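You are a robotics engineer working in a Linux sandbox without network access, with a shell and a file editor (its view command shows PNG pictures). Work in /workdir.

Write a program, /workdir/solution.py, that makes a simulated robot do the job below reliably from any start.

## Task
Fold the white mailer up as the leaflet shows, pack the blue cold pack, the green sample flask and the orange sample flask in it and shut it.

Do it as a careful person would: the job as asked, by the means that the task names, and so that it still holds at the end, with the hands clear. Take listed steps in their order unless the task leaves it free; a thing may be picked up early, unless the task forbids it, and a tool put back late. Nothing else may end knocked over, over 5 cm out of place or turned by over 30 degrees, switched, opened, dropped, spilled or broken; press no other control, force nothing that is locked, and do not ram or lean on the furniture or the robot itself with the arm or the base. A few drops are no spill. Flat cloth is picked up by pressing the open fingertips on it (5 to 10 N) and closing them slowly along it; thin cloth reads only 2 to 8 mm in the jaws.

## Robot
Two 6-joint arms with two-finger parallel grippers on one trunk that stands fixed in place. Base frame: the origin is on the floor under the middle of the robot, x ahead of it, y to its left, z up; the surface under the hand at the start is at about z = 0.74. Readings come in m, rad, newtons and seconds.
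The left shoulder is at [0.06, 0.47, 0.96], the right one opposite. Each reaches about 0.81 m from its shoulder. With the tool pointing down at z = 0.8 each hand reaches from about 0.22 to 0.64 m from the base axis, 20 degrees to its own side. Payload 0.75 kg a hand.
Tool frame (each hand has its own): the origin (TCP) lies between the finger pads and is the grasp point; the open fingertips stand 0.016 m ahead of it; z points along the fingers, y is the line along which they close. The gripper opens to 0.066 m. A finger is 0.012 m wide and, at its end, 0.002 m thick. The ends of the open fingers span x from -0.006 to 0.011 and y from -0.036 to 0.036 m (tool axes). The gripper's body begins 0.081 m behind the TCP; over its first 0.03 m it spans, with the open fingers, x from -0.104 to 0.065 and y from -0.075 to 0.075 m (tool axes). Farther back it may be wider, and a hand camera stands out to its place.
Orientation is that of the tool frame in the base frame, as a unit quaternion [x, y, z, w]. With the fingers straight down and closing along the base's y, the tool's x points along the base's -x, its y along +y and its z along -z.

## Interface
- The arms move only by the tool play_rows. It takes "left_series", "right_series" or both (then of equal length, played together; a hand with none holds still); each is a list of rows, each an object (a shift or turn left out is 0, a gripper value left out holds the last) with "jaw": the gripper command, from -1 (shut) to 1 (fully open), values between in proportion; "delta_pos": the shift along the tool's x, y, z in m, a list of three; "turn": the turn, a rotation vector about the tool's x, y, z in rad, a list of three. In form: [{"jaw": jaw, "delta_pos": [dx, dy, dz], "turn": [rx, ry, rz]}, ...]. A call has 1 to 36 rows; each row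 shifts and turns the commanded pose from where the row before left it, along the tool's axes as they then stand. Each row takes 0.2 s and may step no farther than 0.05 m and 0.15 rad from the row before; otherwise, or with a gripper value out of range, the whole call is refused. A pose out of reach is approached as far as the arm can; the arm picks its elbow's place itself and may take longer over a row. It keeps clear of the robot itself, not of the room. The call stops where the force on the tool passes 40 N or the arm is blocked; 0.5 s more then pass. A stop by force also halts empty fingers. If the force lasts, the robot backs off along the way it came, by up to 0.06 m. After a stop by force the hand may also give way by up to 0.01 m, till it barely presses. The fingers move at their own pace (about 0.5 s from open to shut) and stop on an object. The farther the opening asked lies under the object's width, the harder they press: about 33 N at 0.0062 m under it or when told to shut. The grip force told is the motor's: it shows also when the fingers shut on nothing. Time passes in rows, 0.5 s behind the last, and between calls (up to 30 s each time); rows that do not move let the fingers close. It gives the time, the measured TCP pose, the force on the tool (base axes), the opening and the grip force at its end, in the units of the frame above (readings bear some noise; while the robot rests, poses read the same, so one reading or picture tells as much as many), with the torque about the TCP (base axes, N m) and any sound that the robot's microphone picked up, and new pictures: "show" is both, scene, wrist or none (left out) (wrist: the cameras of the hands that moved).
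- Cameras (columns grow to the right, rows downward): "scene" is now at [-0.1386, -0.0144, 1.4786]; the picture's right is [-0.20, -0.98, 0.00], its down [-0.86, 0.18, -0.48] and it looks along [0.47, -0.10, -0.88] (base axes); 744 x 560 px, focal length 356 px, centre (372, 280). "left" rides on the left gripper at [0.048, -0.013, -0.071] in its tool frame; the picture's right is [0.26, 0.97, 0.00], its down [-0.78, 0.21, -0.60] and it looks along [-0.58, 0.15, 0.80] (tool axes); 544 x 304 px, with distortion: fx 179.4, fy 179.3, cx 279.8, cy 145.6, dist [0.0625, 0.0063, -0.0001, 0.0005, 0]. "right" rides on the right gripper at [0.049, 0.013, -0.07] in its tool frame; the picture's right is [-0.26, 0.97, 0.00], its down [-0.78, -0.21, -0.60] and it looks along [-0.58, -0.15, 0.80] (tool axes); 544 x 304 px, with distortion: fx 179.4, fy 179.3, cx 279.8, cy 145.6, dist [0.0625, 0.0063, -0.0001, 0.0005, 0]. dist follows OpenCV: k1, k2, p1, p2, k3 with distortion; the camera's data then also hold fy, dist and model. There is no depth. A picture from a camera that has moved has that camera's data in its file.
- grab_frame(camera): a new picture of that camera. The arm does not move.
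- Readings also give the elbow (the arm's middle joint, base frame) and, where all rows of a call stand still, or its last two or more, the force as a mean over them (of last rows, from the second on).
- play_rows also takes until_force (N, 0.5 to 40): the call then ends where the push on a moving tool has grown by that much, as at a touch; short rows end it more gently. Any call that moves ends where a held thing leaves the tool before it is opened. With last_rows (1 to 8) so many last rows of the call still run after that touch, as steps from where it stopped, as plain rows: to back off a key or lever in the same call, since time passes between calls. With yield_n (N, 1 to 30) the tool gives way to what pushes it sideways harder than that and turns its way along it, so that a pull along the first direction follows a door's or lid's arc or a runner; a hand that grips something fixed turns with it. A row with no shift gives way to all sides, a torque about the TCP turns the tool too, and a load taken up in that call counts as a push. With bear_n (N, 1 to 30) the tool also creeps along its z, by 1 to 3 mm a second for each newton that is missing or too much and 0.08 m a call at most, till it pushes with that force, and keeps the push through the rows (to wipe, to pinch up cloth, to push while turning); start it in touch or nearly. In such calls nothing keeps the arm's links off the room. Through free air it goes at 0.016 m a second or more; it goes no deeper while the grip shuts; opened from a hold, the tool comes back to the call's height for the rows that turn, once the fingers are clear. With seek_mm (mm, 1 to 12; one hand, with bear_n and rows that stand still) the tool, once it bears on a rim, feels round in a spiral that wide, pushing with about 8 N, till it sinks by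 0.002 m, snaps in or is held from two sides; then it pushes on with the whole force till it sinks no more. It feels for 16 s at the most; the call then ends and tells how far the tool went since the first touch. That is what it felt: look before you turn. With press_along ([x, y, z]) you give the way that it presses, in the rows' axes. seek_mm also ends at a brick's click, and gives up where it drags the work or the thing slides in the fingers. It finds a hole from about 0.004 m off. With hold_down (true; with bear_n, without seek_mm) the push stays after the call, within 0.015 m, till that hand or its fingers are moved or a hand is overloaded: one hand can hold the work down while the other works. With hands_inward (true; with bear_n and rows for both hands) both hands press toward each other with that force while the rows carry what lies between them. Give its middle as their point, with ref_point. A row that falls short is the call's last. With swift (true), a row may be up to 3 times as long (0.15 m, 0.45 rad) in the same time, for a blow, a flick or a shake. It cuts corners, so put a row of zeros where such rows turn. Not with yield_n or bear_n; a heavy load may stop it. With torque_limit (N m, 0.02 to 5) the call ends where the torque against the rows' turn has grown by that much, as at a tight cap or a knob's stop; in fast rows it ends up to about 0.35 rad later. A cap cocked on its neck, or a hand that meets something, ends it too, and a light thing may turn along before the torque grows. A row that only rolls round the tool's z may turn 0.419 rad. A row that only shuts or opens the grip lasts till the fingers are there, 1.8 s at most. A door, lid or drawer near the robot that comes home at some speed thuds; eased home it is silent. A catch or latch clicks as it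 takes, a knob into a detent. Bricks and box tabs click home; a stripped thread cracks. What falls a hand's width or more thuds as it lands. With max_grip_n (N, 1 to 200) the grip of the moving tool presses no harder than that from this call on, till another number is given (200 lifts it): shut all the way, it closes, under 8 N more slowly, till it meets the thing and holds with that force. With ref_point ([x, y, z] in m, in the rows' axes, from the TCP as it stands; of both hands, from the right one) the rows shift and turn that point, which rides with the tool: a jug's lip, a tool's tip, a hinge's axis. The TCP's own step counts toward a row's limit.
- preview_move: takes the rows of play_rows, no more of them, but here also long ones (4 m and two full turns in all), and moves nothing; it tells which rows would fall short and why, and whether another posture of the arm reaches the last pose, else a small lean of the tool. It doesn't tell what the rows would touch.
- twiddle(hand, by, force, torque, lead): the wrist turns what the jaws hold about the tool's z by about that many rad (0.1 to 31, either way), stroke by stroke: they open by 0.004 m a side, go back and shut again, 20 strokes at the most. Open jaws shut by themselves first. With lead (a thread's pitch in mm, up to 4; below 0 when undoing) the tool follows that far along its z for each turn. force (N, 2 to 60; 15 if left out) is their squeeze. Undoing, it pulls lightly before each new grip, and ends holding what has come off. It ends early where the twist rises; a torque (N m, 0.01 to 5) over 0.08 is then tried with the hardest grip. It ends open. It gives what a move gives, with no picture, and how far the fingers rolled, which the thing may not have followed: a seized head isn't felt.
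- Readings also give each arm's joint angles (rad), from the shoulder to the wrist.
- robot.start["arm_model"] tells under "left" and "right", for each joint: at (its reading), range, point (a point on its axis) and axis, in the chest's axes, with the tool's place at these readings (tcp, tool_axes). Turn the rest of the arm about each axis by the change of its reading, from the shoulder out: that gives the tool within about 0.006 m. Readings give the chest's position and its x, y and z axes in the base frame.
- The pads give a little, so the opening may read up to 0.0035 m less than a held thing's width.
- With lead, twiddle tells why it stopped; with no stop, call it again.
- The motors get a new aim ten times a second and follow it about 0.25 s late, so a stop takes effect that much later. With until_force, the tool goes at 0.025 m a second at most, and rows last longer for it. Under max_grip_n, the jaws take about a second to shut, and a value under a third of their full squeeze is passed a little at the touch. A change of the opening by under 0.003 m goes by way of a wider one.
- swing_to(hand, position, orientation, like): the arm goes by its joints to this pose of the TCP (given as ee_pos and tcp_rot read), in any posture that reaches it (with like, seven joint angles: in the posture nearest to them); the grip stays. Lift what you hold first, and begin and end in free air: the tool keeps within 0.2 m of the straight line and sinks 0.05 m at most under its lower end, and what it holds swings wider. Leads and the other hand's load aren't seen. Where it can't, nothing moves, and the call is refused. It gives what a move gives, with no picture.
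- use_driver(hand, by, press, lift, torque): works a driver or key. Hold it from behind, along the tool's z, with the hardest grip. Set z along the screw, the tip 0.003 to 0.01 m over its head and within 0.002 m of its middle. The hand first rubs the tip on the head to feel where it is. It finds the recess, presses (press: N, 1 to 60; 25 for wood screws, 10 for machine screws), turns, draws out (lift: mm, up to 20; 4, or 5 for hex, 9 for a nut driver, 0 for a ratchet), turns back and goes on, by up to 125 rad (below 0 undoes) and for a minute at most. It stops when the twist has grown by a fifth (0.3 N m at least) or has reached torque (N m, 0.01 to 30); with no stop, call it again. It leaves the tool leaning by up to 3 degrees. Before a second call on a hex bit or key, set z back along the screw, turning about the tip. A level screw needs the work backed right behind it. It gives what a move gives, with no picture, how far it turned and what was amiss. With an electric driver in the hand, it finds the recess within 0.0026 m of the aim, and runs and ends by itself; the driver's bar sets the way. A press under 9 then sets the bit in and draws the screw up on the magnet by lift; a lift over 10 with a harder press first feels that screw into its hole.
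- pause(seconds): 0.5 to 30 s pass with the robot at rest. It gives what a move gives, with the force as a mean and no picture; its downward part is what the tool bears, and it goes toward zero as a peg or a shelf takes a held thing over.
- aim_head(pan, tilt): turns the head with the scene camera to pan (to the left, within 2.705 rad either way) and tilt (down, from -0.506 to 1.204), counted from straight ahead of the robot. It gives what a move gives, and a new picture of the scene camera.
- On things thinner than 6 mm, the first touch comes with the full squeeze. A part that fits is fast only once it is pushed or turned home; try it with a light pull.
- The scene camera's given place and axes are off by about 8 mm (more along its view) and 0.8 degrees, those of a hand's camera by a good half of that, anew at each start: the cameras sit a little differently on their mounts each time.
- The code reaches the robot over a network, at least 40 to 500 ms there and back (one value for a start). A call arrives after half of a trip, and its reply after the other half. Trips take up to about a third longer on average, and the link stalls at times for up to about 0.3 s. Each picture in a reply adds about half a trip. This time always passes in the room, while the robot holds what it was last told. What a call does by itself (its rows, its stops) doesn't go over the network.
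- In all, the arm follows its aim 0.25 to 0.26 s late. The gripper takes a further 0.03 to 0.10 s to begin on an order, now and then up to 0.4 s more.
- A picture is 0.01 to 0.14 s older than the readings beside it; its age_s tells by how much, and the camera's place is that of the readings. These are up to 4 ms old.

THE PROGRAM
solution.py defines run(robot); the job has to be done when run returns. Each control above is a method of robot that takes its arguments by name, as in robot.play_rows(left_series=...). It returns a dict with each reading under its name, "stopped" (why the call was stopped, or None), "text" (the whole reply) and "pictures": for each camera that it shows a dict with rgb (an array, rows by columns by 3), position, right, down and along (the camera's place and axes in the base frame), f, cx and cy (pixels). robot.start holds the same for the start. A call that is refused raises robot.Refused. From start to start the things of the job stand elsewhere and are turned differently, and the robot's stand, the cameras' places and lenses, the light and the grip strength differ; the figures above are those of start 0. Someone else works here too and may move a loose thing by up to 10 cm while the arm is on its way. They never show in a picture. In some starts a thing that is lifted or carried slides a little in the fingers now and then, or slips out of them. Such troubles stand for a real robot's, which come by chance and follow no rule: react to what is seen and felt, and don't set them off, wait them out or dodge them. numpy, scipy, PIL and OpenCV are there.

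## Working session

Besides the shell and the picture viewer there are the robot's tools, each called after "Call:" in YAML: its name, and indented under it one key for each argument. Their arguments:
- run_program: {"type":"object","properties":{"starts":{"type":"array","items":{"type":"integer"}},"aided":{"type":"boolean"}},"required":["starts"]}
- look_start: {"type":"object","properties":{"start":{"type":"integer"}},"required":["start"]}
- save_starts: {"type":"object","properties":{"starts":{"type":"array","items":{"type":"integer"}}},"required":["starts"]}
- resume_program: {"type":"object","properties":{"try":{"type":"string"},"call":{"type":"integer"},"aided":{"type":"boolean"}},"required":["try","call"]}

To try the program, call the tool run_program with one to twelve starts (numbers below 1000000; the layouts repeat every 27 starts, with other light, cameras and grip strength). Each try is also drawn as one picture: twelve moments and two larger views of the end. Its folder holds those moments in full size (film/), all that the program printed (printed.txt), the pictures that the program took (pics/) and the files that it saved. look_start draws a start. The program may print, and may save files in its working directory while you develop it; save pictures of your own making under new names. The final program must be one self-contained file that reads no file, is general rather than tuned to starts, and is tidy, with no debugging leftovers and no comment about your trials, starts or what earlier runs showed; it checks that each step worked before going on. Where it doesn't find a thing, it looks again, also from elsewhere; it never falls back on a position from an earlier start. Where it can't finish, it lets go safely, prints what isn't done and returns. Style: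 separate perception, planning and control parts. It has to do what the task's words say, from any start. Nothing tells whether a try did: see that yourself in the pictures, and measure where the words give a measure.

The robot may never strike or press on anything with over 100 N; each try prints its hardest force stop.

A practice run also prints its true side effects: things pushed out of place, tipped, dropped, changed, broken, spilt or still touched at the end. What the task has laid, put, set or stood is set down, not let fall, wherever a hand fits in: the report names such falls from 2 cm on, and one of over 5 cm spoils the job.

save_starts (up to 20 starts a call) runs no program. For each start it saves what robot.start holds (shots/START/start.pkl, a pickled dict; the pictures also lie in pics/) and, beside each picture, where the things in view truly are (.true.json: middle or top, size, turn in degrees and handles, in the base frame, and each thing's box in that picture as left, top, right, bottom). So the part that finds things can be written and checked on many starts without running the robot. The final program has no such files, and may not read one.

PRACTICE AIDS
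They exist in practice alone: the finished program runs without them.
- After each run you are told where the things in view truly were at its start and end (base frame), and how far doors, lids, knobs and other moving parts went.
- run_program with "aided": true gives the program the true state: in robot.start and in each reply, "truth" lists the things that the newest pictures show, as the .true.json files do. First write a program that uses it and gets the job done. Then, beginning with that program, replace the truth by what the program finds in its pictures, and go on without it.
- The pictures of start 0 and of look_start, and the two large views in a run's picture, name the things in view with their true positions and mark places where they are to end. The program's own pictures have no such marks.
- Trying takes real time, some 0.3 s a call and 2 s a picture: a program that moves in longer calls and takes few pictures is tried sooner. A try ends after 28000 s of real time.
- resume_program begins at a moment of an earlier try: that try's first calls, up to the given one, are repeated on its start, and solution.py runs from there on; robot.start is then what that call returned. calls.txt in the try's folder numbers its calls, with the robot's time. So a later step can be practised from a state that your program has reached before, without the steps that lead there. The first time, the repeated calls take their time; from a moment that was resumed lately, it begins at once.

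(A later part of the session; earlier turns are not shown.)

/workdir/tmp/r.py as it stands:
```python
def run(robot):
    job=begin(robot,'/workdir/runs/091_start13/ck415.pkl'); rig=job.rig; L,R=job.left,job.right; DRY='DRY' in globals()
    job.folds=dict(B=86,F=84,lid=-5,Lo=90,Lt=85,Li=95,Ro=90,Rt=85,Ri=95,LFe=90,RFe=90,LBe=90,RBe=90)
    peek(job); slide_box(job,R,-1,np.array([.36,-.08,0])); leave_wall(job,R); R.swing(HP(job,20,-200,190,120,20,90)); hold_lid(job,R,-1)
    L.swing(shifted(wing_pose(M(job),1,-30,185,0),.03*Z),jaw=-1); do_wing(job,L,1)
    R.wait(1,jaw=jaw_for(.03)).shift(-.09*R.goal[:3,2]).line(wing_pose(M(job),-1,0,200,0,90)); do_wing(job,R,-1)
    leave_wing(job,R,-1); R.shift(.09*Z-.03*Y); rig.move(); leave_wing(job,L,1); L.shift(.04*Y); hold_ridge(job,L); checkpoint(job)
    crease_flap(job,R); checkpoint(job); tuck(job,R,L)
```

```bash
cd /workdir; python3 - <<'E'
import re,glob,os
n=91
seen=0
while n and seen<20:
    seen+=1
    f=f'tmp/hist/after_{n-1:03d}.py'
    if not os.path.exists(f): print('missing',f); break
    s=open(f).read(); b=s[s.rindex('def run(robot)'):]
    print('#### run',n); print('\n'.join(l for l in b.split('\n')[1:] if 'job.folds=dict' not in l).replace("rig=job.rig; L,R=job.left,job.right; DRY='DRY' in globals()",'')[:900])
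    m=re.search(r"runs/(\d+)_start\d+/ck(\d+)",b); n=int(m[1]) if m else 0
E
grep -rh "out of reach" runs/*/log.txt runs/*/calls.txt | head -3 | cut -c1-400; grep -rh "heard" runs/*/log.txt | sed 's/.*heard/heard/' | sort | uniq -c | sort -rn | head
```

```text
#### run 91
    job=begin(robot,'/workdir/runs/087_start13/ck316.pkl'); ; refresh(job,387)
    if DRY: job.place=np.array([.34,-.28,0])
    peek(job); st(job); P=np.array([.335,-.09,0])
    pack(job,R,'orange',20,20); peek(job,'right'); [item(job,n) for n in ('cold','green','orange')]
    take_wall(job,R,-1); slide_box(job,R,-1,P); R.shift(O,push=-4*Z); rig.play(); checkpoint(job)
    do_wing(job,L,1); checkpoint(job)

#### run 87
    job=begin(robot,'/workdir/runs/085_start13/ck286.pkl'); 
    peek(job); seat(job,R,-1); checkpoint(job)
    L.shift(O,push=O).wait(1,jaw=jaw_for(.03)).shift(.1*Z).swing(REST['left'],jaw=1); R.swing(REST['right'],jaw=1); rig.move(); peek(job); st(job); checkpoint(job)

#### run 85
    job=begin(robot,'/workdir/runs/084_start13/ck235.pkl'); 
    peek(job); rep=reporter(job,L,('Lo','Lt','Li','F','B'))
    L.line(shifted(wall_hold(S5),.002*Z),.08,push=O).line(wall_hold(S5),push=-5*Z); rep('moved'); st(job)
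    if DRY: job.place=S5
    right_ears(job,R); checkpoint(job)
    right_raise(job,R,L); checkpoint(job)
    if DRY: job.place=S4
    roll_over(job,R,-1); seat(job,R,-1); checkpoint(job)

#### run 84
    job=begin(robot,'/workdir/runs/083_start13/ck224.pkl'); 
    peek(job); rep=reporter(job,L,('Lo','Lt','Li','F','B'))
    L.line(wall_hold(job.place,w=100),jaw=jaw_for(.04)).line(wall_hold(job.place),.08); rig.move(within=.002)
    L.wait(3,jaw=-1); rep('pinch',max_grip_n=20)
    R.shift(O,push=O).wait(1,jaw=jaw_for(.025)).shift(-.06*R.goal[:3,2]).shift(np.array([0,-.1,.03]),jaw=-1); rep('R off')
    L.line(shifted(wall_hold(S4),.002*Z),.08).line(wall_hold(S4),push=-5*Z); rep('moved'); st(job)
    if DRY: job.place=S4
    checkpoint(job)
    right_ears(job,R); checkpoint(job)
    right_raise(job,R,L); checkpoint(job)
    roll_over(job,R,-1); seat(job,R,-1); checkpoint(job)

#### run 83
    job=begin(robot,'/workdir/runs/080_start13/ck196.pkl'); 
    peek(job); pl=job.place.copy(); s=1
    rep=reporter(job,L,('Lo','Lt','Li','F','B'))
    def tab():
        A=ang(job)
        if 'Lt' in A and 'Li' in A and 'Lo' in A: print('      tab',chain(93,(75,7,76),(A['Lo'],A['Lt'],A['Li'])).round(2).tolist(),L.width*1e3,rig.reply['left_gripper_force'],inb(job,carry(L.pose,pad(L,1))))
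    def go(v,w,lean,width,speed=.04,**k):
        L.line(roll_pose(pl,s,v,w,lean,width,180,-10),speed,jaw=jaw_for(width*MM),**k); rep((v,w),TIP+s*Y*width*MM/2); tab()
    go(74,32,-4,60)
    L.wait(6,jaw=-1); rep('push',max_grip_n=2); tab()
    L.wait(6,jaw=-1); rep('push',max_grip_n=3); tab()
    L.shift(-.01*Z,speed=.015); rep('down'); tab()
    L.shift(-.01*Z,speed=.015); rep('down'); tab()
    L.wait(2,jaw=1).shift(.09*Z); rep('off',max_grip_n=200); tab(); pl=job.place.copy()
    at=lambda u,v,w,le
#### run 80
    job=begin(robot,'/workdir/runs/067_start13/ck165.pkl'); 
    peek(job); right_back(job,L,1); checkpoint(job)
    roll_over(job,L,1); checkpoint(job); pl=job.place.copy()
    rep=reporter(job,L,('Lo','Lt','Li','F','B','lid'))
    L.wait(2,jaw=jaw_for(.025)).shift(.07*Z); rep('off',max_grip_n=200); st(job)
    at=lambda u,v,w,lean=10: roll_pose(pl,1,v,w,lean,0,180,u)
    L.line(at(-5,87,100),jaw=-1).line(at(-5,87,86),.05); rig.move(within=.002); rep('above')
    L.line(at(-5,87,78),.03); rep('touch')
    for P in (8,16):
        press(job,L,P); print([l for l in rig.reply['text'].split('\n') if ':' not in l or 'sound' in l]); rep(P)
    L.shift(O,push=O).shift(.03*Z); rep('off'); st(job); checkpoint(job)

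#### run 67
    job=begin(robot,'/workdir/runs/066_start13/ck150.pkl'); 
    peek(job)
    do_roll(job,L,1,R,S3+[0,-.01,0]); checkpoint(job)
    rep=reporter(job,L,('Lo','Lt','Li','F','B'))
    L.line(roll_pose(job.place,1,64,38,3,34),.05,jaw=jaw_for(.034)); rep('in')
    L.line(HP(job,0,90,38,180,0,0),rows=5,jaw=-1); rep('shut'); st(job)
    L.wait(5); rep('wait',cam='left'); rep('wait')

#### run 66
    job=begin(robot,'/workdir/runs/064_start13/ck107.pkl'); 
    peek(job)
    do_ears(job,L,1); checkpoint(job)
    raise_wall(job,L,1); nudge(job,L,1); checkpoint(job)
    do_roll(job,L,1,R,S3+[0,-.01,0]); checkpoint(job)
    rep=reporter(job,L,('Lo','Lt','Li','F','B'))
    L.line(roll_pose(job.place,1,64,38,3,34),.05,jaw=jaw_for(.034)); rep('in')
    L.line(HP(job,0,90,38,180,0,0),rows=5,jaw=-1); rep('shut'); st(job)
    L.wait(5); rep('wait',cam='left'); rep('wait')

#### run 64
    job=begin(robot,'/workdir/runs/053_start13/ck53.pkl'); 
    peek(job); do_back(job); checkpoint(job)
    if DRY: job.place=S2
    else: assert ang(job).get('B',90)>75
    do_front(job); checkpoint(job)
    if DRY: job.place=S2
    else: assert R.width>.001
    do_ear(job,L,1,-1); do_ear(job,L,1,1,t0=-55); checkpoint(job)

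missing tmp/hist/after_052.py
#29  l [0.3711 0.0118 0.9432] err [  0.6 105.   23.2] [-2.  -2.3 11. ] F [-1.9, 2.9, 1.5] w 0.066 SYNC  base [0.283, -0.229, 0.741] yaw -11 tilt 0 | left hand out of reach, approached as far as the arm can: row 15 (row 15: the arm is stretched; short by 0.022 m and 0.035 rad)
#54  l [ 0.3953 -0.1048  0.9033] err [ -0.7   6.  -13.8] [ 1.1  0.3 -0.4] F [-3.4, 8.5, 0.4] w 0.066   left hand out of reach, approached as far as the arm can: row 3 (row 3: the arm is stretched; short by 0.008 m and 0.0 rad)
#29  l [ 0.3288 -0.0119  0.9305] err [ 3.2 43.2 10.5] [-0.6 -1.1  4.7] F [-4.1, 8.2, 0.5] w 0.0658 SYNC  base [0.263, -0.204, 0.741] yaw -1 tilt 0 | left hand out of reach, approached as far as the arm can: row 16 (row 16: the arm is stretched; short by 0.013 m and 0.017 rad)
      1 heard: click, click
```

```bash
cd /workdir; for n in 086 087 088 089 090; do s=tmp/hist/after_$n.py; echo "### after $n"; python3 -c "
s=open('$s').read(); print(s[s.rindex('def run(robot)'):][60:1100])"; done 2>/dev/null | grep -v folds | cut -c1-330 | sed -n 8,40p; grep -rh "click" runs/*/log.txt | cut -c1-220 | head -5; grep -h "^#" runs/096_start13/log.txt | cut -c1-190 | sed -n 1,70p
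```

```text
    peek(job); st(job)
    do_wing(job,L,1); job.rest(L); peek(job); do_wing(job,R,-1); peek(job,'right'); checkpoint(job)

### after 088
13/ck316.pkl'); rig=job.rig; L,R=job.left,job.right; DRY='DRY' in globals()
    peek(job); st(job); rep=reporter(job,L,()); P=np.array([.30,-.065,0])
    g=wall_hold(job.place); L.swing(shifted(g,.06*Z),jaw=jaw_for(.04)).line(g,.1).wait(2,jaw=-1); rep('held',max_grip_n=20)
    L.line(wall_hold(P),.08).wait(1,jaw=jaw_for(.04)).shift(.08*Z); rep('moved',max_grip_n=200); job.rest(L)
    if DRY: job.place=P
    drag(job,L,'cold',(.36,.10),0); job.rest(L)
    pack(job,L,'cold',24,3,180,0,55); job.rest(L)
    drag(job,L,'green',(.44,.08),35); job.rest(L)
    pack(job,L,'green',30,20,115,0); job.rest(L)
    pack(job,R,'orange',-31,3,55); job.rest(R); peek(job); [item(job,n) for n in ('cold','green','orange')]; checkpoint(job)

### after 089
13/ck316.pkl'); rig=job.rig; L,R=job.left,job.right; DRY='DRY' in globals()
    peek(job); st(job); Q=np.array([.34,-.28,0]); P=np.array([.335,-.09,0])
    R.swing(hand_pose([.30,-.30,.95],150)); take_wall(job,R,-1); slide_box(job,R,-1,Q); leave_wall(job,R); R.shift(.03*Z-.03*X); rig.move()
    drag(job,L,'cold',(.38,-.02)); job.rest(L)
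    pack(job,R,'cold',24,3,55)
    drag(job,L,'green',(.38,-.02)); job.rest(L)
    pack(job,R,'green',-31,3)
    pack(job,R,'orange',20,20); peek(job,'right'); [item(job,n) for n in ('cold','green','orange')]
    take_wall(job,R,-1); slide_box(job,R,-1,P); checkpoint(job)

### after 090
13/ck316.pkl'); rig=job.rig; L,R=job.left,job.right; DRY='DRY' in globals(); refresh(job,387)
    if DRY: job.place=np.array([.34,-.28,0])
    peek(job); st(job); P=np.array([.335,-.09,0])
    pack(job,R,'orange',20,20); peek(job,'right'); [item(job,n) for n in ('cold','green','orange')]
    take_wall(job,R,-1); slide_box(job,R,-1,P); R.shift(O,push=-4*Z); rig.play(); checkpoint(job)
    do_wing(job,L,1); checkpoint(job)
#207 down  pl [ 312.4 -120.3    1.2] tip [-10.8  94.5  20. ] goal [ -5.9 102.1  14.1] Lo=89.7 Lt=80.7 Li=99.5 F=90.3 B=86.7 F [ 1. -4.  4.] w18 heard: click, click
#416 t0 grab scene base [0.331, -0.093, 0.742] yaw 0 tilt 0 | F=84 B=86 LFe=90 RFe=90 Lt=84 Li=95 Ro=90 Rt=84 Ri=96 lid=-5 Rw=-1 
#418 slid  pl [357.3 -81.2   0.9] tip [-12.4 -90.7  46.4] goal [-10.7 -88.1  50. ]  F [-6. -5.  2.] w9
#420 left  pl [357.4 -81.2   1.2] tip [ -9.8 -88.3 129.1] goal [-11.2 -88.1 130. ]  F [-1. -0. -6.] w40
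#422 around  pl [357.4 -81.2   1.2] tip [ 70.3 -70.5 135.6] goal [ 71.  -70.  135.9] Lw=9.1 Rw=-0.8 lid=-5.0 B=86.5 F [-7. -3.  2.] w50
#424 lid held  pl [357.4 -81.2   1.2] tip [ 71.8 -70.1 135.8] goal [ 71.  -70.  135.9] Lw=9.1 Rw=-0.8 lid=-4.8 B=86.5 F [-4. -3.  2.] w2
#426 (-30, 130)  pl [358.1 -80.9   1. ] tip [ 97.8 130.1 121.3] goal [ 99.3 130.1 121.5] Lw=9.1 lid=-4.8 B=86.5 F=None flap=0.5 F [-9.  6.  3.] w0
#428 (24, 121)  pl [356.7 -81.2   1.6] tip [ 54.4 124.6 127.6] goal [ 48.7 120.6 129.3] Lw=28.7 lid=-4.7 B=None F=None flap=0.5 F [10. -4. -5.] w10
#430 (45, 88)  pl [352.4 -82.2   3.2] tip [ 36.7  91.8 132.3] goal [ 34.4  87.8 132.3] Lw=81.9 lid=-5.2 B=None F=None flap=0.5 F [-9.  8.  2.] w66
#432 (35, 48)  pl [353.3 -81.3   2.4] tip [ 42.4  49.5 129.7] goal [ 41.3  47.2 130.9] Lw=143.6 lid=-5.2 B=86.5 F=None flap=0.5 F [-10.  10.   2.] w66
#434 (1.5, 44)  pl [358.2 -79.9   1.1] tip [ 66.6  40.7 124.8] goal [ 68.4  42.8 126.1] Lw=172.0 lid=-4.7 B=86.5 F=None flap=0.5 F [0. 1. 1.] w8
#436 (1.5, 44)  pl [358.2 -79.9   1.1] tip [ 66.7  40.7 124.8] goal [ 68.4  42.8 126.1] Lw=172.0 lid=-4.7 B=86.5 F=None flap=0.5 F [-2.  1.  2.] w8
#438 (-30, 130)  pl [358.1 -80.2   1. ] tip [  99.2 -127.3  121.7] goal [ 100.7 -129.5  121.6] Rw=-0.8 lid=-4.9 B=86.5 F=None flap=0.5 F [-8. -2.  3.] w0
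#440 (24, 121)  pl [357.3 -80.1   0.8] tip [  52.3 -123.   128.8] goal [  48.5 -120.5  129.3] Rw=31.3 lid=-5.0 B=86.5 F=None flap=0.5 F [10.  0. -4.] w10
#442 (45, 88)  pl [355.3 -78.1  -0.4] tip [ 34.2 -91.3 132.3] goal [ 31.4 -89.1 132.3] Rw=82.3 lid=-6.2 B=86.5 F=None flap=0.5 F [-8. -6.  2.] w66
#444 (35, 48)  pl [359.4 -79.3   1.2] tip [ 34.5 -49.1 130.4] goal [ 34.8 -48.7 130.8] Rw=135.0 lid=-6.1 B=86.5 F=None flap=0.5 F [-7. -5.  2.] w66
#446 (1.5, 44)  pl [359.8 -81.1   2.5] tip [ 69.1 -45.5 124.8] goal [ 66.7 -44.4 126.1] Rw=172.0 lid=-5.8 B=86.5 F=None flap=0.5 F [-1. -3.  2.] w7
#448 (1.5, 44)  pl [359.3 -81.1   2.7] tip [ 69.3 -45.6 124.8] goal [ 67.  -44.6 126.1] Rw=172.0 lid=-5.8 B=86.5 F=None flap=0.5 F [-1. -3.  1.] w7
#450 left  pl [360.4 -80.8   2.6] tip [  59.5 -148.   128. ] goal [  59.1 -150.1  127.6] Lw=172.0 Rw=96.9 lid=-5.8 B=86.5 F=None flap=0.5 F [ 7.  3. -6.] w66
#453 left  pl [360.4 -81.2   2. ] tip [ 59.5 149.7 128.5] goal [ 58.3 150.9 127.6] Lw=103.6 Rw=96.8 lid=-6.5 B=86.5 F=None flap=0.5 F [ 8. -6. -6.] w66
#458 ridge  pl [360.2 -81.2   2.3] tip [-2.5 92.4 77.2] goal [-4.4 90.1 77. ] Lt=84.4 Lw=103.5 lid=-6.5 F [ 0.  0. 18.] w66
#460 around  pl [360.2 -81.2   2.3] tip [ 88.3 -24.9 221.3] goal [ 89.3 -25.  222.1] flap=0.5 lid=-6.5 B=86.5 F=83.6 F [-14. -11.  -4.] w50
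#462 pinched  pl [360.2 -81.2   2.3] tip [ 89.3 -24.3 220.4] goal [ 89.3 -25.  222.1] flap=0.4 lid=-7.1 B=86.5 F=83.6 F [-9. -8.  0.] w2
#464 40  pl [360.2 -81.2   2.3] tip [ 69.6 -26.2 216.9] goal [ 67.1 -25.  218.2] flap=37.6 lid=-6.8 B=86.4 F=83.6 F [ 7.  9. -1.] w2
#466 80  pl [360.4 -80.9   2.5] tip [ 56.4 -28.3 200.9] goal [ 52.3 -25.5 200.9] flap=78.9 lid=-7.4 B=86.4 F=83.6 F [-0.  1.  2.] w2
#468 112  pl [360.3 -81.1   2.4] tip [ 57.7 -28.4 182.6] goal [ 51.2 -25.2 182.8] flap=113.1 lid=-9.1 B=None F=83.6 F [-6. -4.  4.] w2
#470 back  pl [361.2 -80.7   2.8] tip [ 58.1 -27.5 209.6] goal [ 57.8 -26.  211.7] flap=None lid=-5.8 B=86.3 F=83.6 F [ 0.  0. -0.] w2
#472 off  pl [361.2 -80.7   2.8] tip [ 20.8 -25.7 245.6] goal [ 19.2 -25.7 246.5] flap=None lid=-5.8 B=86.3 F=83.6 F [ 5.  8. -1.] w30
#474 above  pl [360.9 -80.7   2.7] tip [ 81.  -31.6 252.8] goal [ 79.1 -29.9 254.4] flap=57.6 lid=-5.8 B=86.3 F=83.6 Lw=103.5 Rw=96.8 F [-12. -11.  -5.] w66
#476 (-9.5, 58)  pl [360.9 -80.7   2.7] tip [ 81.2 -30.9 221.1] goal [ 79.1 -29.9 224.4] flap=57.9 lid=-5.8 B=86.3 F=83.6 Lw=103.4 Rw=96.8 F [13. 13.  4.] w66
#478 (12, 68)  pl [360.6 -80.7   2.6] tip [ 28.9 -31.9 194.9] goal [ 23.7 -29.9 196.7] flap=71.5 lid=12.5 B=86.3 F=83.6 Lw=103.4 Rw=96.8 F [11.  9.  2.] w66
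#480 (28, 78)  pl [360.3 -80.4   2.5] tip [ -1.4 -31.7 163.4] goal [ -6.  -30.3 161.5] flap=85.3 lid=None B=88.2 F=83.6 Lw=103.4 Rw=96.8 F [9. 8. 4.] w66
#482 (40, 90)  pl [360.3 -80.7   2.5] tip [-14.9 -30.5 141.3] goal [-18.3 -30.1 137.9] flap=95.5 lid=34.1 B=89.5 F=83.6 Lw=None Rw=None F [6. 7. 3.] w60
#484 (46, 106)  pl [360.3 -80.8   2.5] tip [-19.1 -29.  125.8] goal [-18.7 -30.  124.5] flap=109.7 lid=None B=None F=83.6 Lw=None Rw=None F [4. 8. 1.] w52
#486 (56, 108)  pl [360.4 -80.3   2.7] tip [-24.  -30.4 109.5] goal [-25.2 -30.5 109.1] flap=114.1 lid=51.0 B=None F=83.6 Lw=None Rw=None F [-0.  0.  4.] w52
#487 t632 play R2 tip [ 331.  -111.5   90. ] err [-0.8  0.7  0.1] 0.4d F [-1. -1. -0.] w 51.3 je [ 5  4 -5  3  9 -3] lag [ 0  6 11 -5 -7  7] stopped in row 2 (right hand): the held thing lef
#490 (68, 108)  pl [361.4 -80.3   2.7] tip [-32.7 -29.7  88.7] goal [-31.  -30.5  89.9] flap=108.9 lid=66.6 B=None F=83.6 Lw=None Rw=None F [0. 4. 2.] w51
#492 open  pl [359.5 -81.4   1.5] tip [-37.8 -30.6  96. ] goal [-42.8 -30.4  93.1] flap=101.0 lid=62.2 B=None F=83.5 Lw=None Rw=None F [ 1.  0. -4.] w66
#494 80  pl [356.4 -83.3   0.7] tip [-50.9 -29.7  99.9] goal [-54.  -29.6  98.9] flap=98.6 lid=74.8 B=None F=83.5 Lw=None Rw=None F [-3. -5.  2.] w66
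#496 90  pl [356.4 -83.3   0.7] tip [-53.4 -29.5  83.8] goal [-55.7 -29.7  83. ] flap=91.9 lid=86.7 B=None F=83.5 Lw=None Rw=None F [0. 1. 6.] w65
#499 pressed  pl [356.4 -83.3   0.7] tip [-54.2 -31.5  77.2] goal [-55.7 -29.7  83. ] flap=88.1 lid=91.5 B=None F=83.5 Lw=None Rw=None F [ 1.  2. 11.] w65
#501 off  pl [356.4 -83.3   0.8] tip [-57.6 -30.6 139.3] goal [-55.8 -29.6 143. ] flap=88.1 lid=91.4 B=None F=83.5 Lw=None Rw=None F [ 1. -0. -4.] w66
#503 later  pl [356.4 -83.3   0.8] tip [-57.6 -30.6 139.3] goal [-55.8 -29.6 143. ] flap=88.1 lid=91.4 B=None F=83.5 Lw=None Rw=None F [ 1. -0. -4.] w66
```

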